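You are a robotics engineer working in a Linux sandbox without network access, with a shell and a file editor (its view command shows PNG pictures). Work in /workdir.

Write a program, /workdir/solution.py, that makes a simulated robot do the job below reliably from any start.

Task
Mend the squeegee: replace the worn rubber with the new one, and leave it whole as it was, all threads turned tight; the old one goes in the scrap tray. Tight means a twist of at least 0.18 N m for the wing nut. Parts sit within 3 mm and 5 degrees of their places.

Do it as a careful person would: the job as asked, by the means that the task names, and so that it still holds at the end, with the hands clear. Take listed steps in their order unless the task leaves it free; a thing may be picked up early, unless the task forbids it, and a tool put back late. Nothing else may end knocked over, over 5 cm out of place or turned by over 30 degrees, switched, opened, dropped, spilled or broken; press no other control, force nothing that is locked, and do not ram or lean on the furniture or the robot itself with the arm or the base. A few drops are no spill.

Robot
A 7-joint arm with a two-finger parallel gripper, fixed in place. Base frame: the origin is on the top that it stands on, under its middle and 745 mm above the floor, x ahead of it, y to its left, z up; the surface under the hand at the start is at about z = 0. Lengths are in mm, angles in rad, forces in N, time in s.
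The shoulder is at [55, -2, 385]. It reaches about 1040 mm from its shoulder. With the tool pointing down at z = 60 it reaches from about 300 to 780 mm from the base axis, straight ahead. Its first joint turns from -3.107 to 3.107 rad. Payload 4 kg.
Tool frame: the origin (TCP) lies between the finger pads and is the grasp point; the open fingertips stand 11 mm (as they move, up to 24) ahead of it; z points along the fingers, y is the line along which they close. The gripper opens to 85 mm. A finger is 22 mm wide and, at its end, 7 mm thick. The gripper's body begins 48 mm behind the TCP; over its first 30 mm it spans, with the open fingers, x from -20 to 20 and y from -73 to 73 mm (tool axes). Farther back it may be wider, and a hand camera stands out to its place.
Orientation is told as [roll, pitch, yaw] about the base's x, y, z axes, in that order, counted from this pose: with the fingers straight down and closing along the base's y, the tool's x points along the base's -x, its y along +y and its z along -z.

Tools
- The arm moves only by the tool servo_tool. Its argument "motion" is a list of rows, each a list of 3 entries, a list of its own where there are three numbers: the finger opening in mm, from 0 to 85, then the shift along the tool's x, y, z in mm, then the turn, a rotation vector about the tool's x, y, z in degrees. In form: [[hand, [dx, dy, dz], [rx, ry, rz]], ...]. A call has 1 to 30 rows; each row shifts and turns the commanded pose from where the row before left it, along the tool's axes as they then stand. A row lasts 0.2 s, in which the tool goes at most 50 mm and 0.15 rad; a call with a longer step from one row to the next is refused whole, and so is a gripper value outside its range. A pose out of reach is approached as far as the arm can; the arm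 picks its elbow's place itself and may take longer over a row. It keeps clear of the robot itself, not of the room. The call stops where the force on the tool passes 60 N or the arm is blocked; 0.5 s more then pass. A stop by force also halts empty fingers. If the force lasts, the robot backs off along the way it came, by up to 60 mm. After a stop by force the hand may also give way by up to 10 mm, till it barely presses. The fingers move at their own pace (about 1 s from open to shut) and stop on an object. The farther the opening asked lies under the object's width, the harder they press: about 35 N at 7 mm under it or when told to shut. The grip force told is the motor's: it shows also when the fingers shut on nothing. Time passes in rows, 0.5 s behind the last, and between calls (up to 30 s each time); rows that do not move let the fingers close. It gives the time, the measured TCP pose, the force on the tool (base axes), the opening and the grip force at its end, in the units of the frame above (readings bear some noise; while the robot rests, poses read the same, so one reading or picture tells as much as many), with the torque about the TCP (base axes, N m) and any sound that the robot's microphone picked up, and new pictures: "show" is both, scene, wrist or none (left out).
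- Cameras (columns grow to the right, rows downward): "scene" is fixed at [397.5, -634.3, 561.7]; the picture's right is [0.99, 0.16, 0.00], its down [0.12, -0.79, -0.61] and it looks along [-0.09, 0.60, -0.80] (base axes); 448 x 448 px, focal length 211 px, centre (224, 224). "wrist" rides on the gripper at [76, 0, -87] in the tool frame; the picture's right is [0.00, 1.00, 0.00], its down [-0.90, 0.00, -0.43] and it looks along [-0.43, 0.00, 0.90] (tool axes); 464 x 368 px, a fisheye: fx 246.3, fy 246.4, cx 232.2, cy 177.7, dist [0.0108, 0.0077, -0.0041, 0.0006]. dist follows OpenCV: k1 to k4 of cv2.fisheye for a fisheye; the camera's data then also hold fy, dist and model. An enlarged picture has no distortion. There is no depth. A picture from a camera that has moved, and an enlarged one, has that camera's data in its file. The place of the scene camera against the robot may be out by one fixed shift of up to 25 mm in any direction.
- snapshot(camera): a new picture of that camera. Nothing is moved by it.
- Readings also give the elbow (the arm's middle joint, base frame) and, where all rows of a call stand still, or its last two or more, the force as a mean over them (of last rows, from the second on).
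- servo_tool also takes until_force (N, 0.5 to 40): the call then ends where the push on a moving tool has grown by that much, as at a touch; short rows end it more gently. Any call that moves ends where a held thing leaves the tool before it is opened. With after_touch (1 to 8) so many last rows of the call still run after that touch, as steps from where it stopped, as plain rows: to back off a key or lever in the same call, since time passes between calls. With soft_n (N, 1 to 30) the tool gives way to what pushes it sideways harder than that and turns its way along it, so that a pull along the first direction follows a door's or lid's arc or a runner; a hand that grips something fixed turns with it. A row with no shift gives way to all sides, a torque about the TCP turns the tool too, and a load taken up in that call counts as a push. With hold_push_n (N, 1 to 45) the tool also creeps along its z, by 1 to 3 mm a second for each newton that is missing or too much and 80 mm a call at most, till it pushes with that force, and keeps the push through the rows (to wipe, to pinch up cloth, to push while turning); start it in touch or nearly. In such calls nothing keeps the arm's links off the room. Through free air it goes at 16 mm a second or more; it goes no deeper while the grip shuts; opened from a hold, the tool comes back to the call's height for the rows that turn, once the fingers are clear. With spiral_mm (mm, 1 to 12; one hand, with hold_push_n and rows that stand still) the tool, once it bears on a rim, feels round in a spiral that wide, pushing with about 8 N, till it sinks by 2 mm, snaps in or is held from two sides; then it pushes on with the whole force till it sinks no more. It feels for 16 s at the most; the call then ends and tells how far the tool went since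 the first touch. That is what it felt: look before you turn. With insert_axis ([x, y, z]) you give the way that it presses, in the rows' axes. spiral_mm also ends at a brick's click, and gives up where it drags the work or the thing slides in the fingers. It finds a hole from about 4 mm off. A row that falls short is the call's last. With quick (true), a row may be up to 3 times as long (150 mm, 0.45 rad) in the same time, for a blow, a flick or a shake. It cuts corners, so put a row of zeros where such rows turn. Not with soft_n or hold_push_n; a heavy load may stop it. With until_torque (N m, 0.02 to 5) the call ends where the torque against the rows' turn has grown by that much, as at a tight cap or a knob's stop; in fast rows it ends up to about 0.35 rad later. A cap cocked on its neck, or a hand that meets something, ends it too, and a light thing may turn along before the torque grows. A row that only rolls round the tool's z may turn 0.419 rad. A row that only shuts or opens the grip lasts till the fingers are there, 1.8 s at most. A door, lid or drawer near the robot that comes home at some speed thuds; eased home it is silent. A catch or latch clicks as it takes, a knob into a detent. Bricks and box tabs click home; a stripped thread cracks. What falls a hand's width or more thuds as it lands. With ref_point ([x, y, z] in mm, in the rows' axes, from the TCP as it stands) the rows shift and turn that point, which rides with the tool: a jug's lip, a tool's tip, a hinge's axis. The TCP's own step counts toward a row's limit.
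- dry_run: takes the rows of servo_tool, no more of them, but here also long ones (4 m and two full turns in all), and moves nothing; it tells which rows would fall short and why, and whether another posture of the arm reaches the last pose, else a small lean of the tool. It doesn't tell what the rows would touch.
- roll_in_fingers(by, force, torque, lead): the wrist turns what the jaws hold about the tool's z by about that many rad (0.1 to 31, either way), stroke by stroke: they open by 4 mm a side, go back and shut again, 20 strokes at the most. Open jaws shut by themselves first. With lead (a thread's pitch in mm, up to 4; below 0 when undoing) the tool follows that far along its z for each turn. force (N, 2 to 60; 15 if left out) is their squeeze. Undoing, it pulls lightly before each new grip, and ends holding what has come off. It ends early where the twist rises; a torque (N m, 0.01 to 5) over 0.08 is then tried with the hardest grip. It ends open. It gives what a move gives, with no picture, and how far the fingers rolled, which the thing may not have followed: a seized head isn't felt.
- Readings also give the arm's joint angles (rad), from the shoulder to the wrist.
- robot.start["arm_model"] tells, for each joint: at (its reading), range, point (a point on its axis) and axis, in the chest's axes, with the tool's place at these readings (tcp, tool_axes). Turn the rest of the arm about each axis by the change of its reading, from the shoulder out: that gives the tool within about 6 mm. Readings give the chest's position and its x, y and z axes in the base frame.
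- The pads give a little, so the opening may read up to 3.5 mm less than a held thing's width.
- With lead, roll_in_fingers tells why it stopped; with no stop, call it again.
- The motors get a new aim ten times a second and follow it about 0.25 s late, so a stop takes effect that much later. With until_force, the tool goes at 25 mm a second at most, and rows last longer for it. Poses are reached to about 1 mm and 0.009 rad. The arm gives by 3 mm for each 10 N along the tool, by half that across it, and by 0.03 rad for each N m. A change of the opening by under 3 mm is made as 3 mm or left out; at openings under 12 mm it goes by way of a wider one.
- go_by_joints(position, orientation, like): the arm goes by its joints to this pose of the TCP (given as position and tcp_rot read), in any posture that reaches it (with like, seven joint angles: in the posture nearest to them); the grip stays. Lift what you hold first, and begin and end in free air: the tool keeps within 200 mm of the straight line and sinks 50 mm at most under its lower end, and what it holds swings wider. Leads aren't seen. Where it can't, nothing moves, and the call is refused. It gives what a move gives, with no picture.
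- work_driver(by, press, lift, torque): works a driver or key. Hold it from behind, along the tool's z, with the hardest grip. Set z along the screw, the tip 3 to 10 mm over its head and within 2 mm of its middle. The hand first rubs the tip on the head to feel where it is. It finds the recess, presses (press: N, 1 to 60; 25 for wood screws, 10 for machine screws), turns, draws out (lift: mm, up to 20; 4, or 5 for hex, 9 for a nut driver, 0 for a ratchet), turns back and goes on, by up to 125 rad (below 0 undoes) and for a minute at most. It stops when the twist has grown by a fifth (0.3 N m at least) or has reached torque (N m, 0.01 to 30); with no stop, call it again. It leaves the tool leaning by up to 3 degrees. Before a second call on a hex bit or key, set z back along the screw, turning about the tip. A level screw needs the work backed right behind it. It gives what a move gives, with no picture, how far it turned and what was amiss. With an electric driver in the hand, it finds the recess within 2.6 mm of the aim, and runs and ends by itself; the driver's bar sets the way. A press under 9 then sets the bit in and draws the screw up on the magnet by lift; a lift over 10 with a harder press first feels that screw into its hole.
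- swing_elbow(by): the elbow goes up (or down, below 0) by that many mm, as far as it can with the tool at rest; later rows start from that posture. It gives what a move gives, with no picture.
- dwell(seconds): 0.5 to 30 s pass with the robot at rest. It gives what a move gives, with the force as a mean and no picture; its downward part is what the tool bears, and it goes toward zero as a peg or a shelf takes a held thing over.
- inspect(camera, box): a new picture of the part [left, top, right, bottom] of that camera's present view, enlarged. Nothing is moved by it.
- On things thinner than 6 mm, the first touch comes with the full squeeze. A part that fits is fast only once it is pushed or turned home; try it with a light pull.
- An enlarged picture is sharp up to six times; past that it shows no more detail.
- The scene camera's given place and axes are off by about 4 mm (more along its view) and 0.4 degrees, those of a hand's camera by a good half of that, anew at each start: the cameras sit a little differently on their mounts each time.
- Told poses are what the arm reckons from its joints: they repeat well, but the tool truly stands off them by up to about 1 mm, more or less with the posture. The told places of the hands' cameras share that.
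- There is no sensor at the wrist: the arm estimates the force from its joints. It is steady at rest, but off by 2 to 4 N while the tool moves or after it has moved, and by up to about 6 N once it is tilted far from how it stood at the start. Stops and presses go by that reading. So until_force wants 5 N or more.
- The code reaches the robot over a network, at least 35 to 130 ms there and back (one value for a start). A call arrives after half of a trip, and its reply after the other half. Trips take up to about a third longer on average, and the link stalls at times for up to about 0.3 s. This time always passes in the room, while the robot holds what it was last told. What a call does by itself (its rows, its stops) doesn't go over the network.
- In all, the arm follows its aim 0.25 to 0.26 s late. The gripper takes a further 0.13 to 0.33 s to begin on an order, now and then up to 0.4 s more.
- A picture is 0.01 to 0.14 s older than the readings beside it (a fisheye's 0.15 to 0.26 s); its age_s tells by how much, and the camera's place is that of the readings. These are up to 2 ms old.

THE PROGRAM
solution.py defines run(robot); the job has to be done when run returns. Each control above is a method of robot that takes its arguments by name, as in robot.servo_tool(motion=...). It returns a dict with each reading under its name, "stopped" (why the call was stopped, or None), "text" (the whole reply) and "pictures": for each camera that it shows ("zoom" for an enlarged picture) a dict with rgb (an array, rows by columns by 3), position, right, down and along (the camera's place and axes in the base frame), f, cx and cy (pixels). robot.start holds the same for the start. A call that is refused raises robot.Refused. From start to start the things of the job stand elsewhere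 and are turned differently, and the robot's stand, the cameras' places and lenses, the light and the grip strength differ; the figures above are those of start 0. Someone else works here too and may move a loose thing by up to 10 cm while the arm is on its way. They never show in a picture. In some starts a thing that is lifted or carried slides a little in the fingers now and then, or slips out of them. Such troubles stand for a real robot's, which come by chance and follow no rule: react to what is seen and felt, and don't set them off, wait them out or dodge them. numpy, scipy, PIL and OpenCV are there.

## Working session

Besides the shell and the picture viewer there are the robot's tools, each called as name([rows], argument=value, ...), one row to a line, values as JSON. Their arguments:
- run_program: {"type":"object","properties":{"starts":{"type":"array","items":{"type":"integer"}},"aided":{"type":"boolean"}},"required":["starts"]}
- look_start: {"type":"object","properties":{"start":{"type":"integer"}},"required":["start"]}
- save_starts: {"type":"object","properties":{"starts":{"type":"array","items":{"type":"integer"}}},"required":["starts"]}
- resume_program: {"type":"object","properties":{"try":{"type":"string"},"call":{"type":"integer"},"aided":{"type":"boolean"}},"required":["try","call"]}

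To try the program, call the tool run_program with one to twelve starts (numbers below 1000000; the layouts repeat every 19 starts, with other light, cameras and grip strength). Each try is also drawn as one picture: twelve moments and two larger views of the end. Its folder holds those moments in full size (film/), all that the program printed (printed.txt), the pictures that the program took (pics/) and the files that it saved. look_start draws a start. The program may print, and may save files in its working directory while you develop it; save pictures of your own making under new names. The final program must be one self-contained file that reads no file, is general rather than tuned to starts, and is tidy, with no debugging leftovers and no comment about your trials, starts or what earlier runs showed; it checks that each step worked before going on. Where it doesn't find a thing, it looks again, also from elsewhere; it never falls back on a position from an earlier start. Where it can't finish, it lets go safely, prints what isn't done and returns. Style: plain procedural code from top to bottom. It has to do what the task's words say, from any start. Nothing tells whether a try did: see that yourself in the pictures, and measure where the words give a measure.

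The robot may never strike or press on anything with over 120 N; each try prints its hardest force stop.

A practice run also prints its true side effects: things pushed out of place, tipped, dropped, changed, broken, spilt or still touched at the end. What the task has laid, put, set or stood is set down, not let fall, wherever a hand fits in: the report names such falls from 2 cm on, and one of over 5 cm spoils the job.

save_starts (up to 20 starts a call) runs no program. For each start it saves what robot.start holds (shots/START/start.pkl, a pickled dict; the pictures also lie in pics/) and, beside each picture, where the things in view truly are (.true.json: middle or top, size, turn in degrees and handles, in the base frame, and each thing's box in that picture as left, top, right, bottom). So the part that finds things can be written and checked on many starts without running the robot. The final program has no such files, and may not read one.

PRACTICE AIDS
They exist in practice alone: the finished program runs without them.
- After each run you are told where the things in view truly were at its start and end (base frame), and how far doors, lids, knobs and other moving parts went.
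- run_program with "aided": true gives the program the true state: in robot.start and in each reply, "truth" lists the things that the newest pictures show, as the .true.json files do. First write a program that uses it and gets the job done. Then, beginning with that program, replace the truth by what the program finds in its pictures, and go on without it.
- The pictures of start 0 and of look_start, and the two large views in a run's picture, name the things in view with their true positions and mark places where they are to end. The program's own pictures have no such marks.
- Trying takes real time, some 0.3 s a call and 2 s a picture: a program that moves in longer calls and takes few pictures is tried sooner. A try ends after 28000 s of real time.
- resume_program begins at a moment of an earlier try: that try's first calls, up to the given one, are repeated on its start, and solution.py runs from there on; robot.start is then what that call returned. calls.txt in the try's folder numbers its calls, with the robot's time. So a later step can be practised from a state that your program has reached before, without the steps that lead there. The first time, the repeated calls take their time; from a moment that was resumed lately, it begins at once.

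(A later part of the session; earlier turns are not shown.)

```bash
cd /workdir && cat p2.py
```

```text
# Shapes. A shape has edge samples (point, direction, radius if it is the outline of something round, group),
# colour samples (point, colour) and convex solids (planes) that hide what lies behind them.

def shape(groups=(), faces=(), solids=()):
    edges = [np.c_[e[:, :7], np.full(len(e), k)] for k, group in enumerate(groups) for e in group]
    return {"edges": np.vstack([np.zeros((0, 8)), *edges]), "faces": np.vstack([np.zeros((0, 4)), *faces]), "solids": list(solids)}


def placed(part, T):
    edges, faces, back = part["edges"], part["faces"], np.linalg.inv(T)
    return {"edges": np.c_[apply(T, edges[:, :3]), edges[:, 3:6] @ T[:3, :3].T, edges[:, 6:]],
            "faces": np.c_[apply(T, faces[:, :3]), faces[:, 3]], "solids": [planes @ back for planes in part["solids"]]}


def joined(*parts):
    groups = [[p["edges"][p["edges"][:, 7] == k]] for p in parts for k in np.unique(p["edges"][:, 7])]
    return shape(groups, [p["faces"] for p in parts], [s for p in parts for s in p["solids"]])


def solid(points):
    return np.unique(np.round(ConvexHull(points).equations, 6), axis=0)


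def block(xs, ys, zs):
    return solid([[x, y, z] for x in xs for y in ys for z in zs])


def straight(a, b, n, radius=0.0):
    a, b = np.array(a, float), np.array(b, float)
    part = (np.arange(n)[:, None] + 0.5) / n
    return np.c_[a + (b - a) * part, np.tile((b - a) / np.linalg.norm(b - a), (n, 1)), radius * np.ones(n)]


def ring(centre, radius, n):
    a = (np.arange(n) + 0.5) * 2 * math.pi / n
    return np.c_[centre + radius * np.c_[np.cos(a), np.sin(a), 0 * a], -np.sin(a), np.cos(a), 0 * a, 0 * a]


def round_outline(a, b, n, radius):
    return np.vstack([straight(a, b, n, radius), straight(a, b, n, -radius)])


def patch(xs, ys, z, colour):
    return np.array([[x, y, z, colour] for x in xs for y in ys], float)


def slab_shape(name, ys, thickness, bore, lanes, colour):
    """A strip with three holes; its origin is under the middle hole."""
    sides = [straight([-110, y, z], [110, y, z], 22 if z else 11) for y in ys for z in (0, thickness)]
    ends = [straight([x, ys[0], z], [x, ys[1], z], 10 if z else 4) for x in (-110, 110) for z in (0, thickness)]
    holes = [ring([x, 0, thickness], bore, 12) for x in STUDS]
    brim = block((-110.8, 110.8), (ys[0] - 0.8, ys[1] + 0.8), (thickness - 1.2, thickness - 0.6))
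    stances = [shift(0, 0, z) for z in (0, 20, 42)] + [shift(0, 0, 25) @ turn(a, b, 0) for a, b in ((0.4, 0), (-0.4, 0), (0, 0.3), (0, -0.3))]
    part = shape([sides, ends, holes], [patch((-100, -55, -20, 20, 55, 100), lanes, thickness, colour)],
                 [block((-110, 110), ys, (0, thickness)), brim])
    return dict(part, name=name, width=ys[1] - ys[0], middle=(ys[0] + ys[1]) / 2, span=110, cell=2.5, distance=115, sure=0.55,
                freedom=[6, 6, 12, 0.25, 0.12, 0.05], stances=stances)


def hub_shape():
    """The round part of a wing nut; its origin is the middle of its underside."""
    top, foot = ring([0, 0, HUB], 5.45, 16), ring(STILL, 6.9, 16)
    return shape([[ring([0, 0, HUB], 3.2, 24), ring(STILL, 3.2, 24)], [top, foot, round_outline(STILL, [0, 0, HUB], 4, np.linspace(6.7, 5.6, 4))]],
                 [], [solid(np.vstack([top, foot])[:, :3])])


def nut_shape():
    wings = []
    for side in (-1, 1):
        rims = [np.array([[side * x, y, z] for x, z in WING]) for y in (-1.8, 1.8)]
        edges = [straight(a, b, math.ceil(np.linalg.norm(b - a) / 2.5)) for rim in rims for a, b in zip(rim, rim[1:])]
        wings.append(shape([edges], [], [solid(np.vstack(rims))]))
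    stances = [shift(0, 0, z) @ T for z in (0, 28, 48) for T in (np.eye(4), shift(0, 0, 7) @ turn(1.71, 0, 0))]
    return dict(joined(hub_shape(), *wings), name="a wing nut", span=17, cell=0.7, distance=76, sure=0.5,
                freedom=[3, 3, 3, 0.12, 0.12, 0.12], stances=stances)


def stud_shape():
    """A stud where it comes through the bar; its origin is level with the bar's top."""
    tip = ring([0, 0, STUD_TOP - NUT_SEAT], 2.05, 24)
    return shape([[ring(STILL, 3.35, 64)], [tip, round_outline([0, 0, 1], [0, 0, 6], 6, 3.0)]], [],
                 [solid(np.vstack([ring(STILL, 2.9, 12), ring([0, 0, 6.5], 2.9, 12), tip])[:, :3])])


def body_shape():
    """The squeegee without rubber, bar and nuts; its origin is on the table under the middle stud."""
    plate = [straight([-110, -14, PLATE], [110, -14, PLATE], 30)] + [straight([x, -14, PLATE], [x, 28, PLATE], 12) for x in (-110, 110)]
    studs = [e for x in STUDS for e in (ring([x, 0, STUD_TOP], 2.05, 12), round_outline([x, 0, 26], [x, 0, STUD_TOP - 2], 10, 3.0))]
    solids = [block((-110, 110), (-14, 85), (16, PLATE)), block((-110, 110), (30, 85), (PLATE, 52))]
    solids += [solid(np.vstack([ring([x, 0, z], 2.9, 8) for z in (PLATE, STUD_TOP)])[:, :3]) for x in STUDS]
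    return shape([plate, studs], [patch(np.linspace(-95, 95, 8), (42, 57, 72), 52, ORANGE)], solids)


def tray_shape():
    sides = [straight([-125, y, 25], [125, y, 25], 20) for y in (-55, 55)]
    ends = [straight([x, -45, 25], [x, 45, 25], 10) for x in (-135, 135)]
    faces = [patch(np.linspace(-120, 120, 7), (-47, 47), 22, RED), patch((-127, 127), (-25, 0, 25), 22, RED)]
    return dict(shape([sides, ends], faces), name="the scrap tray", span=135, cell=4.0, distance=200, sure=0.4,
                freedom=[8, 8, 0, 0, 0, 0.06], stances=[np.eye(4)])


def whole_shape():
    """The squeegee as it looks from afar."""
    sides = [straight([-105, y, z], [105, y, z], 20) for y, z in ((-12, NUT_SEAT), (12, NUT_SEAT), (-36, BAR_SEAT))]
    ends = [straight([x, a, z], [x, b, z], 6) for x in (-110, 110) for a, b, z in ((-12, 12, NUT_SEAT), (-36, -14, BAR_SEAT))]
    faces = [patch(np.linspace(-95, 95, 8), (45, 70), 52, ORANGE), patch((-103, -45, -30, 30, 45, 103), (-5, 5), NUT_SEAT, GREY)]
    return dict(shape([sides, ends], faces), span=110, cell=3.0)


def hand_corners(opening):
    """Corners of the pads, the links and the gripper's body, in the tool frame."""
    tip, gap = tip_length(opening), opening / 2
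    pad = [(11, gap, tip), (11, gap + 7, tip), (11, gap, tip - 38), (11, gap + 7, tip - 38)]
    link = [(8, gap + 4, tip - 12), (8, gap + 13, tip - 18), (16, gap + 4, tip - 45), (16, gap + 18, tip - 40), (20, 10, -60), (20, 50 + 0.27 * opening, -55)]
    pieces = [[[x * s, y * side, z] for x, y, z in piece for s in (-1, 1)] for piece in (pad, link) for side in (-1, 1)]
    return pieces + [[[x, y, z] for x in (-20, 20) for y in (-45, 45) for z in (-80, -48)]]


def hand_outline(opening):
    """The outermost points of the fingertips, the gripper, the wrist and the camera, in the tool frame."""
    tip, gap = tip_length(opening), opening / 2
    rims = [(11, gap, tip), (11, gap + 7, tip), (11, gap + 7, tip - 12), (20, 50 + 0.27 * opening, -48), (40, 40, -130), (40, 40, -240)]
    camera = [[x, y, z] for x in (60, 105) for y in (-45, 45) for z in (-75, -120)]
    return np.array([[x * s, y * side, z] for x, y, z in rims for s in (-1, 0, 1) for side in (-1, 1)] + camera)


GREY, GREEN, ORANGE, RED = range(4)
STUDS = (-75.0, 0.0, 75.0)
PLATE, BAR_SEAT, NUT_SEAT, STUD_TOP, HUB = 24.0, 33.0, 45.0, 52.8, 9.6
WING = ((6.4, 2.2), (11.7, 4.4), (16.8, 11.9), (16.2, 16.5), (14.5, 18.4), (11.0, 18.5), (9.5, 17.0), (5.3, 9.4))
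BAR = slab_shape("the clamp bar", (-12, 12), 12, 3.4, (-6, 6), GREY)
NEW_RUBBER = slab_shape("the new rubber", (-36, 14), 9, 3.5, (-28, -11, 8), GREEN)
OLD_RUBBER = slab_shape("the worn rubber", (-36, 14), 9, 3.5, (-11, 8), ORANGE)
NUT = nut_shape()
STUD = stud_shape()
BODY = body_shape()
WHOLE = whole_shape()
TRAY = tray_shape()


# Seeing.

eyes = {}


def set_up_cameras(pictures):
    """Notes where the cameras are, and their colour cast, as most of the room is grey."""
    for camera, picture in pictures.items():
        rgb = picture["rgb"].reshape(-1, 3).astype(np.float32) + 1
        rgb = rgb[rgb.mean(1) > np.median(rgb.mean(1))]
        eyes[camera] = {"gains": np.median(rgb.mean(1, keepdims=True) / rgb, axis=0), "error": np.eye(4)}
        eyes[camera]["wide"] = make_view(picture, camera)
    eyes["wrist"]["in tool"] = np.linalg.inv(here()) @ eyes["wrist"]["wide"]["told"]


def make_view(picture, camera):
    axes = Rotation.from_matrix(np.c_[picture["right"], picture["down"], picture["along"]]).as_matrix()
    return {"rgb": cv2.GaussianBlur(picture["rgb"].astype(np.float32) * eyes[camera]["gains"], (0, 0), 0.9),
            "camera": camera, "told": pose(picture["position"], axes), "f": picture["f"],
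            "middle": np.array([picture["cx"], picture["cy"]]) - 0.5, "fisheye": picture.get("model") == "fisheye",
            "hidden": [solid(apply(here(), piece)) for piece in hand_corners(arm["reply"]["grip_width"])]}


def wide_view(camera):
    arm["reply"] = arm["robot"].dwell(seconds=0.5)
    return make_view(arm["robot"].snapshot(camera=camera)["pictures"][camera], camera)


def look(points, camera="wrist"):
    """An enlarged view that holds the points."""
    arm["reply"] = arm["robot"].dwell(seconds=0.5)
    wide = eyes[camera]["wide"]
    pixels = project(dict(wide, told=here() @ eyes[camera]["in tool"]) if camera == "wrist" else wide, points)
    size = np.array(wide["rgb"].shape[1::-1])
    low = np.clip(pixels.min(0) - 4, 0, size - 40)
    high = np.clip(pixels.max(0) + 4, low + 40, size)
    reply = arm["robot"].inspect(camera=camera, box=[int(edge) for edge in (*low, *high)])
    return make_view(reply["pictures"]["zoom"], camera)


def around(T, radius):
    return ring(T[:3, 3], radius, 16)[:, :3]


def camera_of(view):
    return view["told"] @ eyes[view["camera"]]["error"]


def project(view, points):
    p = apply(np.linalg.inv(camera_of(view)), points)
    depth = np.maximum(p[..., 2:], 1e-3)
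    if view["fisheye"]:
        aside = np.linalg.norm(p[..., :2], axis=-1, keepdims=True) + 1e-9
        depth = aside / np.arctan2(aside, p[..., 2:])
    return view["middle"] + view["f"] * p[..., :2] / depth


def sample(view, points):
    """The colours at a grid of points in space."""
    pixels = np.clip(project(view, points), -9, 9999).astype(np.float32)
    return cv2.remap(view["rgb"], pixels, None, cv2.INTER_LINEAR, borderMode=cv2.BORDER_REPLICATE)


def colour_classes(rgb):
    r, g, b = np.moveaxis(rgb + 4.0, -1, 0)
    grey = np.maximum(np.maximum(r, g), b) < 1.45 * np.minimum(np.minimum(r, g), b)
    green, orange = (g > 1.35 * r) & (g > 1.2 * b), (r > 1.33 * g) & (r > 2.2 * b) & (g > 1.35 * b)
    return np.stack([grey, green, orange, (r > 2.0 * g) & (g < 1.35 * b)]).astype(np.float32)


def unhidden(points, eye, solids):
    clear = np.ones(len(points), bool)
    for planes in solids:
        rate = (eye - points) @ planes[:, :3].T
        cross = -(points @ planes[:, :3].T + planes[:, 3] + 0.15) / np.where(np.abs(rate) < 1e-9, 1e-9, rate)
        clear &= np.where(rate <= -1e-9, cross, 0.0).max(1, initial=0.0) >= np.where(rate > -1e-9, cross, 1.0).min(1)
    return clear


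def in_picture(view, points):
    pixels = project(view, points)
    return np.all((pixels > 3) & (pixels < np.array(view["rgb"].shape[1::-1]) - 4), axis=-1)


def visible(part, T, view, framed=True):
    """The part's samples that the view shows, in the base frame. Edges gain their normal across the line of sight."""
    world, eye = placed(part, T), camera_of(view)[:3, 3]
    edges, faces = world["edges"], world["faces"]
    across = np.cross(edges[:, 3:6], edges[:, :3] - eye) / np.linalg.norm(edges[:, :3] - eye, axis=1, keepdims=True)
    sine = np.linalg.norm(across, axis=1, keepdims=True) + 1e-9
    edges = np.c_[edges[:, :3] + edges[:, 6:7] * across / sine, edges[:, 3:6], across / sine, edges[:, 7]][sine[:, 0] > 0.2]
    points = np.vstack([edges[:, :3], faces[:, :3]])
    keep = unhidden(points, eye, world["solids"] + (view["hidden"] if framed else []))
    if framed:
        keep &= in_picture(view, points)
    return edges[keep[:len(edges)]], faces[keep[len(edges):]]


def edge_offsets(view, edges, reach):
    """For each edge sample, how far off (mm) the picture's likeliest edge lies, and a weight from 0 to 1."""
    points, along, across = edges[:, :3], edges[:, 3:6], edges[:, 6:9]
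    pixel = np.median(np.linalg.norm(points - camera_of(view)[:3, 3], axis=1)) / view["f"]
    reach = max(reach, 1.2 * pixel)
    pixel = max(pixel, reach / 12)
    steps = np.arange(-math.ceil(2.2 * reach / pixel) - 2, math.ceil(2.2 * reach / pixel) + 3) * pixel
    lines = [sample(view, (points + side * pixel * along)[:, None] + steps[:, None] * across[:, None]) for side in (-1.5, 0, 1.5)]
    profile = sum(lines) / 3
    slope = np.linalg.norm(profile[:, 2:] - profile[:, :-2], axis=2) / 2
    sideways = np.linalg.norm(lines[2] - lines[0], axis=2)[:, 1:-1] / 3
    strength = edge_strength(slope, profile[:, 1:-1]) * (slope ** 2 / (slope ** 2 + sideways ** 2 + 1e-6)) ** 2
    before, at, after = slope[:, :-2], slope[:, 1:-1], slope[:, 2:]
    offset = steps[2:-2] + pixel * np.clip((after - before) / np.maximum(4 * at - 2 * before - 2 * after, 1e-6), -0.5, 0.5)
    weight = strength[:, 1:-1] * ((at >= before) & (at > after)) * np.exp(-0.5 * (offset / reach) ** 2)
    best = np.arange(len(points)), (weight * at ** 0.3).argmax(1)
    return offset[best], weight[best]


def edge_strength(slope, rgb):
    return np.tanh((slope / (rgb.mean(-1) + 40) / 0.03) ** 1.5)


def refine(part, guess, views, freedom, reaches):
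    """Fits the part's edges to the views. freedom tells how far (mm, rad; part's axes) the guess may be out."""
    T = guess
    for reach in reaches:
        H = np.diag((np.array(freedom) + 1e-6) ** -2.0)
        pull = -H @ untwist(np.linalg.inv(guess) @ T)
        for view in views:
            edges, _ = visible(part, T, view)
            if len(edges):
                offset, weight = edge_offsets(view, edges, reach)
                normal = edges[:, 6:9] @ T[:3, :3]
                J = np.c_[normal, np.cross(apply(np.linalg.inv(T), edges[:, :3]), normal)]
                H = H + J.T @ (J * weight[:, None]) / (2 * reach) ** 2
                pull = pull + J.T @ (weight * offset) / (2 * reach) ** 2
        T = T @ twist(np.linalg.solve(H, pull))
    return T


def agreement(part, T, views, reach=0.35):
    """How well the views bear out the part at this pose, from 0 to 1. Each group of edges has to be there."""
    weights, groups, colours = [], [], []
    for view in views:
        edges, faces = visible(part, T, view)
        if len(edges):
            weights += list(edge_offsets(view, edges, reach)[1])
            groups += list(edges[:, 9])
        if len(faces):
            colours += list(colour_classes(sample(view, faces[None, :, :3])[0])[faces[:, 3].astype(int), np.arange(len(faces))])
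    weights, groups = np.array(weights), np.array(groups)
    means = [weights[groups == k].mean() + 0.01 for k in set(groups) if np.sum(groups == k) >= 5]
    if not means:
        return 0.0
    return float(np.exp(np.mean(np.log(means))) * min(1.0, len(weights) / 30) * (np.mean(colours) if colours else 1.0))


def plan_maps(view, centre, cells, cell):
    """The view laid on a level plane: twelve maps of edges by direction, then one for each colour."""
    ticks = (np.arange(3 * (2 * cells + 1)) - 3 * cells - 1) * cell / 3
    grid = centre + np.stack(np.broadcast_arrays(ticks[None], ticks[:, None], 0.0), -1)
    rgb, inside, near = cv2.GaussianBlur(sample(view, grid), (0, 0), 0.7), in_picture(view, grid), np.ones((3, 3))
    gx, gy = (cv2.Sobel(rgb, cv2.CV_32F, d, 1 - d, scale=0.125) for d in (1, 0))
    xx, yy, xy = (gx * gx).sum(2), (gy * gy).sum(2), (gx * gy).sum(2)
    slope, normal = np.sqrt(xx + yy), np.arctan2(2 * xy, xx - yy)
    strength = edge_strength(slope, rgb) * (slope > 0.7 * cv2.dilate(slope, near)) * inside
    edges = np.stack([cv2.dilate(strength * np.maximum(-np.cos(normal - k * math.pi / 6), 0) ** 3, near) for k in range(12)])
    maps = np.concatenate([edges - 0.5 * edges.mean(0), colour_classes(rgb) * inside]).astype(np.float32)
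    return np.stack([cv2.GaussianBlur(m, (0, 0), 2.0)[1::3, 1::3] for m in maps])


def sweep(part, guesses, view, reach, cell, count):
    """Slides each guess level by up to reach, and gives the likeliest distinct poses."""
    centre, eye = np.mean([T[:3, 3] for T in guesses], axis=0), camera_of(view)[:3, 3]
    slack = math.ceil(reach / cell)
    size = math.ceil(1.5 * np.linalg.norm(part["edges"][:, :3], axis=1).max() / cell)
    windows = np.lib.stride_tricks.sliding_window_view(plan_maps(view, centre, slack + size, cell), (2 * slack + 1,) * 2, axis=(1, 2))

    def on_plane(points):
        return (eye + (points - eye) * (centre[2] - eye[2]) / (points[:, 2:] - eye[2]) - centre)[:, :2] / cell

    def mean_map(layers, samples):
        x, y = np.clip(np.round(on_plane(samples[:, :3])).astype(int) + size, 0, 2 * size).T
        return windows[layers.astype(int), y, x].mean(0)

    found = []
    for T in guesses:
        edges, faces = visible(part, T, view, framed=False)
        way = on_plane(edges[:, :3] + edges[:, 3:6]) - on_plane(edges[:, :3])
        layers = np.round(np.arctan2(way[:, 1], way[:, 0]) * 12 / math.pi) % 12
        groups = [edges[:, 9] == k for k in set(edges[:, 9])]
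        score = np.exp(np.mean([np.log(np.maximum(mean_map(layers[g], edges[g]), 0) + 0.08) for g in groups], axis=0))
        if len(faces):
            score *= mean_map(12 + faces[:, 3], faces)
        peaks = np.argwhere((score >= cv2.dilate(score, np.ones((3, 3)))) & (score > 0.6 * score.max()))
        for y, x in peaks[np.argsort(-score[tuple(peaks.T)])[:3]]:
            step = (np.array([x, y]) - slack) * cell * (T[2, 3] - eye[2]) / (centre[2] - eye[2])
            found.append((score[y, x], shift(*step, 0) @ T))
    chosen, marks = [], part["edges"][::7, :3]
    for _, T in sorted(found, key=first, reverse=True):
        if len(chosen) < count and all(np.abs(apply(T, marks) - apply(other, marks)).max() > 3.5 * cell for other in chosen):
            chosen.append(T)
    return chosen


def spun(part, T, stances=(np.eye(4),)):
    """Guesses for a part near T that may be turned any way about the vertical."""
    return [flat(T[:3, 3], a) @ stance for stance in stances for a in np.arange(0, 2 * math.pi, 2.6 * part["cell"] / part["span"])]


def polish(part, T, views, freedom, reach):
    """Fits, and fits again from places near by while that agrees better. Gives the agreement and the pose."""
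    def fitted(guess):
        found = refine(part, guess, views, freedom, np.geomspace(reach, 0.3, 7))
        return agreement(part, found, views), found

    best = fitted(T)
    for _ in range(4):
        other = max((fitted(best[1] @ twist(side * step)) for step in np.diag(freedom) if step.any() for side in (-0.5, 0.5)), key=first)
        if other[0] < best[0] + 0.02:
            break
        best = other
    return best


def best_fit(part, guesses, view, reach, cell, freedom, tries=8):
    """Sweeps and fits the likeliest places. Gives the agreement and the pose."""
    fits = [refine(part, T, [view], freedom, np.geomspace(1.3 * cell, 0.4, 7)) for T in sweep(part, guesses, view, reach, cell, tries)]
    fits.sort(key=lambda T: -agreement(part, T, [view], 0.6))
    return max((polish(part, T, [view], freedom, cell) for T in fits[:2]), key=first, default=(0.0, guesses[0]))


def colour_spots(view, colour):
    """Places within the arm's reach that show a patch of this colour, the clearest first."""
    ticks = np.arange(-900, 901, 6.0)
    grid = np.stack(np.broadcast_arrays(ticks[None], ticks[:, None], 25.0), -1)
    mask = colour_classes(sample(view, grid))[colour] * in_picture(view, grid).astype(np.float32)
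    score = cv2.GaussianBlur(mask, (0, 0), 8) - cv2.GaussianBlur(mask, (0, 0), 32)
    peaks = (score >= cv2.dilate(score, np.ones((25, 25)))) & (score > 0.06) & (np.linalg.norm(grid, axis=2) < 950)
    return [shift(x, y, 0) for x, y, _ in grid[peaks][np.argsort(-score[peaks])]]
```

```bash
cd /workdir && cat p3.py
```

```text
# Getting about. The bench's frame is the squeegee's: x along the bar, y toward the handle and the card behind it.

bench = {}
STAND = [block((-115, 120), (-160, 160), (0, 110)), block((-20, 140), (-80, 80), (0, 450))]
STATION = shape(solids=[block((-135, 135), (-24, 100), (0, 16)), *BODY["solids"],
                        solid([[x, y, z] for x in (-320, 380) for y, z in ((120, 0), (210, 275), (450, 275), (450, 0))])])
CARRY_HEIGHT = STUD_TOP + 6


def at(x, y, z):
    return bench["frame"] @ shift(x, y, z)


def on_bench(T):
    return np.linalg.inv(bench["frame"]) @ T


def in_work_area(T):
    x, y, _ = on_bench(T)[:3, 3]
    return -540 < x < 500 and -350 < y < 150 and 180 < np.linalg.norm(T[:2, 3] - arm["shoulder"][:2]) < 920


def obstacles(but):
    things = [placed(thing, thing["pose"]) for thing in bench["things"] if thing is not but]
    return STAND + [planes for part in (placed(STATION, bench["frame"]), *things) for planes in part["solids"]]


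def gaps(points, solids):
    """About how far the points keep from each solid."""
    return np.array([(points @ planes[:, :3].T + planes[:, 3]).max(1).min() for planes in solids])


def strain(T, opening, solids):
    """What speaks against a pose of the hand: its reach, the last joint's range and things in the way."""
    reach, points = np.linalg.norm(wrist_centre(T)), apply(T, hand_outline(opening))
    room = min(points[:, 2].min(), gaps(points, solids).min())
    return max(0.0, reach - 712, 262 - reach) + 0.1 * wrist_roll(T) ** 4 + 3 * max(0.0, 1 - room)


def over(T, distance):
    """A pose of the open hand that points at T from that distance and lies along it, as upright as may be."""
    solids, out = obstacles(None), math.atan2(*(T[:2, 3] - arm["shoulder"][:2])[::-1])
    options = [(lean, flat(T[:3, 3], out) @ turn(0, -lean, 0) @ upright(STILL, yaw_of(T) - out + side) @ shift(0, 0, -distance))
               for lean in np.arange(-6, 13) * 0.05 for side in (0, math.pi)]
    return min(options, key=lambda option: 10 * abs(option[0]) + strain(option[1], 85, solids))[1]


def load_points():
    """Points of the held thing, in the tool frame."""
    return apply(arm["load"]["hold"], arm["load"]["edges"][:, :3]) if arm["load"] else np.zeros((0, 3))


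def travel(T, hand=None):
    """Up, across and down to the pose, no higher than the things on the way ask. Tells whether the hand got there."""
    hand, step = arm["hand"] if hand is None else hand, 25.0 if arm["load"] else 40.0
    A, solids, points = here(), obstacles(arm["load"]), np.vstack([hand_outline(hand), load_points()])
    for lift in (0, 15, 35, 70, 120, 200, 280):
        high_a, high_b = (raised(P, max(A[2, 3], T[2, 3]) + lift - P[2, 3]) for P in (A, T))
        across = route(high_a, high_b, step)
        swept = [apply(P, points) for P in (high_a, *across)]
        room = np.array([gaps(place, solids) for place in swept])
        low = min(place[:, 2].min() for place in swept) < 32 and not near(high_a, high_b, 12, 0.2)
        if not low and np.all(room.min(0) > np.minimum(4, np.minimum(room[0], room[-1]) - 0.5)):
            break
    up, down = ([] if near(P, Q, 1, 1) else line(P, Q, step) for P, Q in ((A, high_a), (high_b, T)))
    if not run_rows(rows_through(up + across + down, hand)) and not near(here(), T, 3, 0.03):
        move(T, step)
    return near(here(), T, 5, 0.06)


# Finding things. A thing is a shape with the pose where it was seen last.

def spot_squeegee():
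    """Looks for the squeegee with both cameras; between looks the hand goes elsewhere, feeling its way."""
    lookout = raised(here(), max(0.0, 350 - here()[2, 3]))
    move(lookout)
    for swing in (0.0, 0.25, -0.25, 0.5, -0.5):
        if swing:
            move(raised(turn(0, 0, swing) @ lookout, 80), until_force=15)
        for camera in ("scene", "wrist"):
            for spot in colour_spots(wide_view(camera), ORANGE)[:3]:
                score, T = best_fit(WHOLE, spun(WHOLE, spot, [shift(0, -50, 0)]), look(around(spot, 200), camera), 90, 3.0, [8, 8, 12, 0, 0, 0.06])
                if score > 0.5:
                    return flat([*T[:2, 3], 0], yaw_of(T))
    raise RuntimeError("the squeegee is nowhere to be seen")


def find_squeegee():
    bench.update(frame=spot_squeegee(), things=[])
    travel(over(at(0, -30, 0) @ turn(0, 0, math.pi / 2), 280), 85)
    score, T = best_fit(WHOLE, spun(WHOLE, at(0, 0, 0)), look(around(at(0, 0, 40), 190)), 70, 3.0, [8, 8, 5, 0, 0, 0.06])
    if score < 0.4:
        raise RuntimeError("what looked like the squeegee is something else")
    bench["frame"] = flat([*T[:2, 3], 0], yaw_of(T))


def assembly(rubber, *, bar=False, nuts=False):
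    """The shape of the squeegee with these parts on it."""
    parts = [placed(rubber, shift(0, 0, PLATE))] if rubber else []
    parts += [placed(BAR, shift(0, 0, BAR_SEAT))] if bar else []
    return joined(*parts, *([placed(hub_shape(), shift(x, 0, NUT_SEAT)) for x in STUDS] if nuts else [BODY]))


def calibrate():
    """Looks at the squeegee from four sides, which tells both where it is and how the hand's camera is mounted."""
    model, guess, views, sights = assembly(OLD_RUBBER, bar=True, nuts=True), bench["frame"], [], []
    marks = np.array([[x, 0, NUT_SEAT + HUB] for x in STUDS] + [[x, y, 40] for x in (-100, 100) for y in (-25, 12)])
    sides = [upright(at(0, 0, 125)[:3, 3], yaw_of(guess) + 0.3 + k * math.pi / 2) for k in range(4)]
    for T in sorted(sides, key=wrist_roll, reverse=present_roll() > 0):
        travel(T, 85)
        view = look(apply(guess, 1.15 * marks))
        score, seen = best_fit(model, [guess @ shift(0, 0, z) @ turn(0, 0, a) for z in (-6, 0, 6) for a in (-0.03, 0, 0.03)],
                               view, 22, 1.5, [5, 5, 5, 0.004, 0.004, 0.02], 3)
        if score > 0.45:
            views.append(view)
            sights.append(project(view, apply(seen, marks)))
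    if len(views) < 3:
        raise RuntimeError("the squeegee can't be made out well enough")

    def misses(x):
        eyes["wrist"]["error"], bench["frame"] = twist(x[:6]), guess @ flat([x[6], x[7], 0], x[8])
        errors = [(project(view, apply(bench["frame"], marks)) - sight).ravel() * 280 / view["f"] for view, sight in zip(views, sights)]
        return np.concatenate([*errors, x[:6] / [2, 2, 4, 0.004, 0.004, 0.004]])

    misses(least_squares(misses, np.zeros(9), x_scale=[1, 1, 1, 0.01, 0.01, 0.01, 1, 1, 0.01]).x)


def measure_squeegee(model):
    """The squeegee has play in its jig. Measures it anew from both ends, and checks that it looks like the model."""
    views = []
    for T in sorted((upright(at(0, 0, 115)[:3, 3], yaw_of(bench["frame"]) + side) for side in (0, math.pi)), key=wrist_roll):
        travel(T, 85)
        views.append(look(apply(bench["frame"], [[x, y, 40] for x in (-115, 115) for y in (-40, 40)])))
    score, T = polish(model, bench["frame"], views, [2.5, 2.5, 0, 0, 0, 0.015], 2.0)
    if score < 0.35:
        raise RuntimeError("the squeegee doesn't look as it should")
    bench["frame"] = T


def study(thing, guess):
    """Looks closely at the place from two sides. Gives how well the thing fits there, and its pose."""
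    span, cell, distance = thing["span"], thing["cell"], thing["distance"]
    for _ in range(3):
        T, views = over(guess, distance), []
        aside = T @ shift(0, math.copysign(25 + 0.3 * distance, -on_bench(T)[1, 1] or 1.0), 0)
        for P in (aside, T):
            travel(P, 85)
            views.append(look(around(raised(guess, 8), span + 20 * cell)))
        level = pose(STILL, guess[:3, :3])
        _, found = best_fit(thing, spun(thing, guess, [level]), views[1], 24 * cell, cell, thing["freedom"])
        score, found = polish(thing, found, views, thing["freedom"], cell)
        settled = np.linalg.norm(found[:3, 3] - guess[:3, 3]) < 8 * cell and abs(found[:3, 0] @ guess[:3, 0]) > 0.96
        if settled or score < 0.5 * thing["sure"]:
            break
        guess = found
    return score, found


def is_other(thing, T):
    return any(other is not thing and other["name"] == thing["name"] and near(other["pose"], T, 12, 4) for other in bench["things"])


def search(thing):
    """Goes over the table piece by piece, outward from where the thing was, and yields the likely poses."""
    cell = 1.4 * thing["cell"]
    x, y, _ = on_bench(thing["pose"])[:3, 3]
    offsets = sorted(itertools.product(range(-5, 6), repeat=2), key=np.linalg.norm)
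    tiles = [at(x + 85 * cell * i, y + 85 * cell * j, 0) for i, j in offsets]
    for tile in list(filter(in_work_area, tiles))[:40]:
        height = min(2 * thing["distance"], 300)
        back = max(0.0, on_bench(tile)[1, 3] - 20)
        travel(over(tile @ shift(0, -back, 0) @ turn(0, 0, math.pi / 2), height), 85)
        view = look(around(raised(tile, 20), 60 * cell + thing["span"]))
        guesses = spun(thing, tile, thing["stances"])
        fits = [refine(thing, T, [view], thing["freedom"], np.geomspace(1.3 * cell, 0.4, 7)) for T in sweep(thing, guesses, view, 50 * cell, cell, 16)]
        scored = [(agreement(thing, T, [view], 0.6), T) for T in fits if not is_other(thing, T)]
        for score, T in sorted(scored, key=first, reverse=True)[:2]:
            if score > 0.7 * thing["sure"]:
                yield T


def find(thing):
    """Looks for the thing where it was last, and else all over the table."""
    for guess in itertools.chain([thing["pose"]], search(thing)):
        score, T = study(thing, guess)
        if score > thing["sure"] and not is_other(thing, T):
            alike_both_ways = thing.get("middle") == 0
            thing["pose"] = T @ turn(0, 0, math.pi) if alike_both_ways and T[:3, 0] @ thing["pose"][:3, 0] < 0 else T
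            return thing["pose"]
    raise RuntimeError(f"{thing['name']} can't be found")


def add_thing(part, T):
    bench["things"].append(dict(part, pose=T))
    return bench["things"][-1]


def discover(part, colour):
    """Finds a thing for the first time, beginning where its colour shows."""
    travel(over(at(0, -120, 0) @ turn(0, 0, math.pi / 2), 300), 85)
    spots = (spot for camera in ("wrist", "scene") for spot in colour_spots(wide_view(camera), colour))
    thing = add_thing(part, next(filter(in_work_area, spots), at(0, -150, 0)))
    find(thing)
    return thing


def bare_place(x, y, half_x, half_y):
    """The place nearest to the wanted one where the table is bare for so far to each side."""
    travel(over(at(x, y, 0) @ turn(0, 0, math.pi / 2), 220), 85)
    view, cell = wide_view("wrist"), 3.0
    xs, ys = np.meshgrid(np.arange(-330, 331, cell), np.arange(-330, -20, cell))
    grid = apply(bench["frame"], np.stack([xs, ys, 0 * xs], -1))
    rgb = cv2.GaussianBlur(sample(view, grid), (0, 0), 0.8)
    light = rgb.mean(2) + 20
    rough = cv2.morphologyEx(light, cv2.MORPH_GRADIENT, np.ones((3, 3))) > 0.12 * light
    busy = rough | (light < 0.55 * np.median(light)) | (colour_classes(rgb)[GREY] == 0) | ~in_picture(view, grid)
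    for thing in bench["things"]:
        for px, py, _ in apply(on_bench(thing["pose"]), thing["edges"][::4, :3]):
            busy |= np.hypot(xs - px, ys - py) < 6
    crowd = cv2.boxFilter(np.pad(busy[1:-1, 1:-1], 1, constant_values=True).astype(np.float32), -1,
                          (2 * round(half_x / cell) + 1, 2 * round(half_y / cell) + 1), normalize=False, borderType=cv2.BORDER_REPLICATE)
    far = np.maximum(np.linalg.norm(grid[..., :2] - arm["shoulder"][:2], axis=2) - 690, 0)
    best = np.argmin(np.hypot(xs - x, ys - y) + 15 * crowd + 5 * far)
    return at(xs.flat[best], ys.flat[best], 0)


# Taking and laying down. A held thing has its pose in the tool frame as "hold".

def take(thing, grasp, opening, widths):
    """Closes the fingers on the thing, with the tool at grasp in its frame. Tells whether they hold so much."""
    T = thing["pose"] @ grasp
    if not travel(T @ shift(0, 0, -36), opening):
        return False
    move(T @ shift(0, 0, -16))
    if move(T, 2.0, until_force=7):
        move(here() @ shift(0, 0, -2))
    arm["load"], thing["hold"] = thing, np.linalg.inv(here()) @ thing["pose"]
    if near(here(), T, 6, 0.1) and widths[0] < grip(0) < widths[1]:
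        thing["gripped"] = arm["reply"]["grip_width"]
        return True
    let_go(opening)
    return False


def holding():
    """Whether the load is still between the fingers. If it isn't, the hand opens and draws back."""
    if arm["load"] and abs(arm["reply"]["grip_width"] - arm["load"]["gripped"]) > max(2.0, 0.15 * arm["load"]["gripped"]):
        thing = arm["load"]
        let_go(arm["load"]["gripped"] + 12)
        x, y, z = on_bench(thing["pose"])[:3, 3]
        level = min(z, BAR_SEAT) if abs(x) < 110 and -36 < y < 85 else 0.0
        thing["pose"] = flat([*thing["pose"][:2, 3], level], yaw_of(thing["pose"]))
    return arm["load"] is not None


def let_go(opening):
    arm["load"]["pose"], arm["load"] = here() @ arm["load"]["hold"], None
    grip(min(opening, 85))
    move(raised(here() @ shift(0, 0, -20), 25), 20)


def lift(height):
    """Raises the load straight up till its lowest point is at that height."""
    move(raised(here(), max(0.0, height - apply(here(), load_points())[:, 2].min())), 8)
    return holding()


def carry(T):
    arrived = travel(T)
    return holding() and arrived


def lower(T, height, force):
    """Brings the tool down on T from that height till the load bears. Gives how far above T that was."""
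    move(raised(T, height + 3), 12)
    move(raised(T, height))
    move(raised(T, -3), max(1.0, (height + 3) / 28), until_force=force)
    return here()[2, 3] - T[2, 3]


def check_hold(slab):
    """Measures how the slab lies in the fingers now. Tells whether it could be made out."""
    if not holding():
        return False
    squeeze = shift(0, slab["middle"], 0) @ np.diag([1, slab["gripped"] / slab["width"], 1, 1]) @ shift(0, -slab["middle"], 0)
    model, view = placed(slab, squeeze), look(apply(here(), load_points()))
    guess, freedom = here() @ slab["hold"], [5, 1.5, 3, 0.03, 0.08, 0.015]
    score, T = polish(model, guess, [view], freedom, 2.5)
    if score < 0.8:
        slid = [guess @ shift(0, 0, z) @ turn(0, a, 0) for z in (-4, 0, 4) for a in np.arange(-6, 7) * 0.06]
        score, T = max((score, T), best_fit(model, slid, view, 30, 1.5, freedom), key=first)
    if score > 0.6:
        slab["hold"] = np.linalg.inv(here()) @ T
    return score > 0.6


def slab_grasps(slab, attempt):
    """Grasps across the slab, each with its drawback. Later attempts favour other places along it."""
    favoured = (0, 0, 30, -30)[attempt % 4]
    for side, lean, along, rise in itertools.product((0, math.pi), np.arange(-5, 6) * 0.08, (-60, -30, 0, 30, 60), (2.0, 4.5)):
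        grasp = shift(along, slab["middle"], rise + 11 * abs(math.sin(lean))) @ turn(0, lean, 0)
        yield 15 * abs(lean) + abs(along - favoured) / 6 + rise, grasp @ upright([0, 0, tip_length(slab["width"] - 1)], side)


def slide_on_studs(slab, goal):
    """Feels the slab's holes onto the studs. Tells whether it went down."""
    height = STUD_TOP + 3 - goal[2, 3]
    for x, y, a in ((0, 0, 0), (1, 0, 0), (-1, 0, 0), (0, 1, 0), (0, -1, 0), (0, 0, 1), (0, 0, -1), (1, 1, 0), (-1, -1, 0), (1, -1, 0), (-1, 1, 0)):
        if not check_hold(slab):
            return False
        if lower(goal @ flat([1.3 * x, 1.3 * y, 0], 0.015 * a) @ np.linalg.inv(slab["hold"]), height, 10) < height - 12:
            return holding()
        if not lift(CARRY_HEIGHT):
            return False
    return False


def set_down(slab, place):
    """Lays the held slab down level at the place. Tells whether it came to rest there."""
    if not carry(raised(place, CARRY_HEIGHT - place[2, 3]) @ np.linalg.inv(slab["hold"])):
        return False
    check_hold(slab)
    return holding() and lower(place @ np.linalg.inv(slab["hold"]), 30, 7) < 8 and holding()


def transfer(slab, goals, attempt):
    """Takes the slab to one of the goals, or else to the spare place. Tells whether it was laid at a goal."""
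    S, solids, spare = find(slab), obstacles(slab), bench["spare"]
    opening, laid = slab["width"] + (7 if near(S, at(0, 0, 30), 12, 4) else 11), False
    starts = sorted(((cost + strain(S @ G, opening, solids), G) for cost, G in slab_grasps(slab, attempt)), key=first)[:120]
    ends = [(0, goal) for goal in goals] + [(25, spare @ turn(0, 0, a)) for a in (0, math.pi)]
    _, G, goal = min(((cost + more + strain(T @ G, slab["width"], solids), G, T) for cost, G in starts for more, T in ends), key=first)
    if not take(slab, G, opening, (slab["width"] - 5, slab["width"] + 3)) or not lift(CARRY_HEIGHT):
        return False
    if near(goal, at(0, 0, 30), 12, 4):
        front = at(np.clip(on_bench(S)[0, 3], -120, 120), -110, CARRY_HEIGHT)[:3, 3]
        way = (shift(*(front - S[:3, 3])[:2], 0) @ here(), pose(front, goal[:3, :3]) @ G, raised(goal, CARRY_HEIGHT - goal[2, 3]) @ G)
        laid = all(carry(T) for T in way) and slide_on_studs(slab, goal)
    elif any(goal is wanted for wanted in goals):
        laid = set_down(slab, goal)
    if not laid and holding() and lift(CARRY_HEIGHT):
        set_down(slab, min((spare @ turn(0, 0, a) for a in (0, math.pi)), key=lambda T: strain(T @ G, slab["width"], solids)))
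    if holding():
        let_go(slab["width"] + 6)
    return laid


# The wing nuts. The fingers take a nut by its wings, with the TCP at NUT_GRIP above its underside.

NUT_GRIP, NUT_FREE, PITCH = 36.0, 51.3, 1.0


def stud_under(nut):
    """The place on the bar of the stud that the nut sits on, or None."""
    seats = [at(x, 0, NUT_SEAT) for x in STUDS]
    x_y_z = nut["pose"][:3, 3]
    sitting = tilt_of(nut["pose"]) < 0.3 and x_y_z[2] > NUT_SEAT - 3
    return next((T for T in seats if sitting and np.linalg.norm(T[:2, 3] - x_y_z[:2]) < 3.5), None)


def take_by_wings(nut, level):
    nut["pose"] = flat([*nut["pose"][:2, 3], level], yaw_of(nut["pose"]))
    grasps = [upright([0, 0, NUT_GRIP], side) for side in (0, math.pi)]
    return take(nut, min(grasps, key=lambda G: abs(wrist_roll(nut["pose"] @ G))), 16, (2.0, 6.0))


def stroke(grip_point, way, pace=0.4, **options):
    """One stroke on a nut, undoing (way 1) or doing up (-1), after a new grip if the wrist needs one.

    The grip point follows the thread. Gives the reason of a stop, or None."""
    if way * present_roll() > 0.6:
        centred = rows_through([upright(grip_point, lean_and_yaw(here())[1])], 42)
        stop = run_rows([[42.0, STILL, STILL], *centred, *roll_rows(-way * math.pi, 0, 42), [42.0, STILL, STILL], [0.0, STILL, STILL]])
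        if stop or not on_wings():
            return stop or "no grip"
    before, arm["slack"] = present_roll(), arm["reply"]["wrist_torque"][2]
    angle = way * math.pi / 2 - before
    stop = run_rows(roll_rows(angle, angle * PITCH / (2 * math.pi), 0, pace), **options)
    grip_point[2] = max(grip_point[2] + (present_roll() - before) * PITCH / (2 * math.pi), NUT_SEAT + NUT_GRIP)
    return stop


def on_wings():
    return 2.0 < arm["reply"]["grip_width"] < 6.5


def sight_stud(nut, seat):
    """With the nut in the fingers near the stud: how well the nut fits, its pose, and the same for the stud."""
    view = look(np.vstack([apply(here(), load_points()), around(seat, 8)]))
    nut_score, N = polish(NUT, here() @ nut["hold"], [view], [1.5, 1.0, 0, 0, 0, 0], 1.0)
    beside = dict(view, hidden=view["hidden"] + placed(NUT, N)["solids"])
    return (nut_score, N, *polish(STUD, seat, [beside], [2, 2, 0, 0, 0, 0], 1.2))


def unscrew(nut, seat):
    """Takes the nut off its stud. Tells whether it is free and in the fingers."""
    level = NUT_SEAT if nut["pose"][2, 3] < NUT_SEAT + 1.5 else nut["pose"][2, 3]
    if not take_by_wings(nut, level):
        return False
    grip_point = nut["pose"][:3, 3] + NUT_GRIP * UP
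    nut["hold"] = np.linalg.inv(upright([0, 0, NUT_GRIP], 0))
    for free in (NUT_FREE, NUT_FREE + PITCH):
        while grip_point[2] < free + NUT_GRIP and on_wings() and not stroke(grip_point, 1):
            pass
        if grip_point[2] < free + NUT_GRIP or not on_wings():
            break
        engaged = here()
        move(raised(engaged, 16), 4)
        if not holding() or sight_stud(nut, seat)[2] > 0.4:
            return holding()
        move(engaged, 4, until_force=8)
    let_go(42)
    return False


def nut_grasps():
    """Grasps on the wings' faces or across their tips, from above or from any side, each with its drawback and opening."""
    for quarter, angle in itertools.product(range(4), np.arange(20) * 0.1):
        tips = quarter % 2
        grasp = flat([0, 0, 12], quarter * math.pi / 2) @ turn(0, angle, 0) @ upright([0, 0, 20 if tips else 24], 0)
        yield 6 * angle + 5 * tips, grasp, 46 if tips else 16


def pick_up_nut(nut, attempt):
    """Takes a loose nut however it lies."""
    solids, options = obstacles(nut), []
    for cost, G, opening in nut_grasps():
        T = nut["pose"] @ G
        options.append((cost + 60 * max(0.0, math.pi - tilt_of(T) - 0.45) + 3 * strain(T, opening, solids), G, opening))
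    _, G, opening = sorted(options, key=first)[attempt // 2]
    return take(nut, G, opening, (2.0, 40.0)) and lift(nut["pose"][2, 3] + 20)


def stand_nut(nut, place):
    """Sets the held nut down as upright as the hand can lean."""
    lean, solids, options = min(math.pi - tilt_of(nut["hold"]), 1.08), obstacles(nut), []
    for yaw in np.arange(12) * math.pi / 6:
        T = flat(STILL, yaw_of(bench["frame"]) + yaw) @ turn(0, lean, 0) @ upright(STILL, 0)
        points = apply(T, load_points())
        T[:3, 3] = place[:3, 3] - [*points[:, :2].mean(0), points[:, 2].min()]
        options.append((strain(T, nut["gripped"] + 12, solids) + 3 * lean * abs(wrist_roll(T)) + abs(wrist_roll(T) - present_roll()), T))
    T = min(options, key=first)[1]
    if carry(raised(T, 34)):
        lower(T, 6 + 6 * lean, 6)
    if holding():
        let_go(nut["gripped"] + 14)
        nut["pose"] = flat(place[:3, 3], yaw_of(nut["pose"]))


def park_nut(nut):
    """Sees to it that the nut stands free on the table, wherever it is now."""
    for attempt in range(8):
        N = find(nut)
        x, y, z = on_bench(N)[:3, 3]
        if tilt_of(N) < 0.15 and abs(z) < 3 and not (abs(x) < 165 and y > -70):
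            return
        room = 24 if tilt_of(N) < 0.5 else 45
        place, seat = bare_place(*nut["parking"], room, room), stud_under(nut)
        find(nut)
        if unscrew(nut, seat) if seat is not None else pick_up_nut(nut, attempt):
            stand_nut(nut, place)
    raise RuntimeError("a wing nut can't be set aside")


def set_on_stud(nut, seat):
    """Takes the standing nut and sets it on the stud's tip. Gives the point to turn it about, or None."""
    place = nut["pose"]
    if not take_by_wings(nut, 0.0):
        return None
    nut["hold"] = np.linalg.inv(upright([0, 0, here()[2, 3]], 0))
    T = upright(seat[:3, 3] + (NUT_FREE - NUT_SEAT + NUT_GRIP) * UP, 0)
    T = upright(T[:3, 3], bearing(T) + 1.5 * math.pi)
    if lift(CARRY_HEIGHT) and carry(raised(T, 9) @ shift(-18, 0, 0)):
        nut_score, N, stud_score, S = sight_stud(nut, seat)
        if nut_score > 0.55 and stud_score > 0.4 and near(N, here() @ nut["hold"], 1.8, 1):
            aim = shift(*(S[:2, 3] - N[:2, 3]), NUT_FREE - N[2, 3]) @ here()
            move(raised(aim, 9))
            if lower(aim, 4, 6) < 3 and holding():
                return np.r_[aim[:2, 3], NUT_FREE + NUT_GRIP]
    if holding() and lift(CARRY_HEIGHT):
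        stand_nut(nut, place)
    return None


def screw_down(grip_point):
    """Turns the held nut down its stud. Tells whether it came tight, by the twist that it bears."""
    lags = 0
    for _ in range(20):
        stop = stroke(grip_point, -1, 0.4 if grip_point[2] > NUT_SEAT + NUT_GRIP + 1.8 else 0.15, until_torque=0.3)
        if arm["reply"]["grip_width"] > 6.5 and lags < 2:
            lags, grip_point[2] = lags + 1, grip_point[2] + 2
            grip(18)
            move(raised(here(), 2))
            grip(0)
        if not on_wings():
            return False
        for _ in range(5 if stop else 0):
            run_rows(roll_rows(-0.04, 0, 0))
            if arm["reply"]["wrist_torque"][2] - arm["slack"] > 0.32:
                return True
    return False


# The steps of the job.

def park_bar(bar):
    for attempt in range(6):
        place = bare_place(95, -175, 125, 32)
        transfer(bar, [place], attempt)
        B = on_bench(find(bar))
        if B[2, 3] < 4 and tilt_of(B) < 0.08 and apply(B, bar["edges"][:, :3])[:, 1].max() < -50:
            return
    raise RuntimeError("the clamp bar can't be set aside")


def scrap(rubber, tray):
    for attempt in range(6):
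        T = find(tray)
        laid = transfer(rubber, [T @ turn(0, 0, a) @ shift(0, -rubber["middle"], 4) for a in (0, math.pi)], attempt)
        outline = apply(np.linalg.inv(find(tray)) @ find(rubber), rubber["edges"][:, :3])
        if np.all(np.abs(outline) < [135, 55, 22]) and (laid or attempt > 1):
            return
    raise RuntimeError("the worn rubber doesn't get into the tray")


def fit_slab(slab, level, below):
    for attempt in range(6):
        transfer(slab, [at(0, 0, level)], attempt)
        if near(find(slab), at(0, 0, level), 3.5, 0.06):
            return
        if not near(slab["pose"], at(0, 0, level), 150, 4):
            measure_squeegee(below)
    raise RuntimeError(f"{slab['name']} doesn't go onto the studs")


def fit_nut(nut, x):
    for _ in range(7):
        park_nut(nut)
        grip_point = set_on_stud(nut, at(x, 0, NUT_SEAT))
        if grip_point is not None:
            tight = screw_down(grip_point)
            let_go(42)
            N = find(nut)
            if tight and stud_under(nut) is not None and N[2, 3] < NUT_SEAT + 2:
                return
    raise RuntimeError("a wing nut doesn't come tight")


def mend(left):
    """Does the job; strikes each step off the list when it is done."""
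    find_squeegee()
    calibrate()
    old, bar = add_thing(OLD_RUBBER, at(0, 0, PLATE)), add_thing(BAR, at(0, 0, BAR_SEAT))
    nuts = [add_thing(dict(NUT, parking=(100 + 0.75 * x, -105)), at(x, 0, NUT_SEAT)) for x in STUDS]
    tray, new = discover(TRAY, RED), discover(NEW_RUBBER, GREEN)
    for nut in nuts:
        park_nut(nut)
    left.pop(0)
    bench["spare"] = bare_place(-90, -170, 125, 50)
    park_bar(bar)
    left.pop(0)
    scrap(old, tray)
    left.pop(0)
    for slab, level, below in ((new, PLATE, assembly(None)), (bar, BAR_SEAT, assembly(NEW_RUBBER))):
        bench["spare"] = bare_place(-90, -170, 125, 50)
        measure_squeegee(below)
        fit_slab(slab, level, below)
        left.pop(0)
    for nut, x in zip(nuts, STUDS):
        fit_nut(nut, x)
        left.pop(0)
    measure_squeegee(assembly(NEW_RUBBER, bar=True, nuts=True))
    left.pop(0)


def run(robot):
    begin(robot)
    set_up_cameras(robot.start["pictures"])
    left = ["take off the wing nuts", "take off the clamp bar", "put the worn rubber in the tray", "fit the new rubber",
            "fit the clamp bar", "tighten the first nut", "tighten the second nut", "tighten the third nut", "check the squeegee"]
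    try:
        mend(left)
        print("The squeegee is mended.")
    except (RuntimeError, robot.Refused) as trouble:
        print(f"Stopped, because {trouble}. Not done: {', '.join(left)}.")
        if holding():
            move(raised(here(), -120), 4, until_force=7)
            let_go(arm["load"]["gripped"] + 12)
    move(raised(here(), max(0.0, 220 - here()[2, 3])))
```

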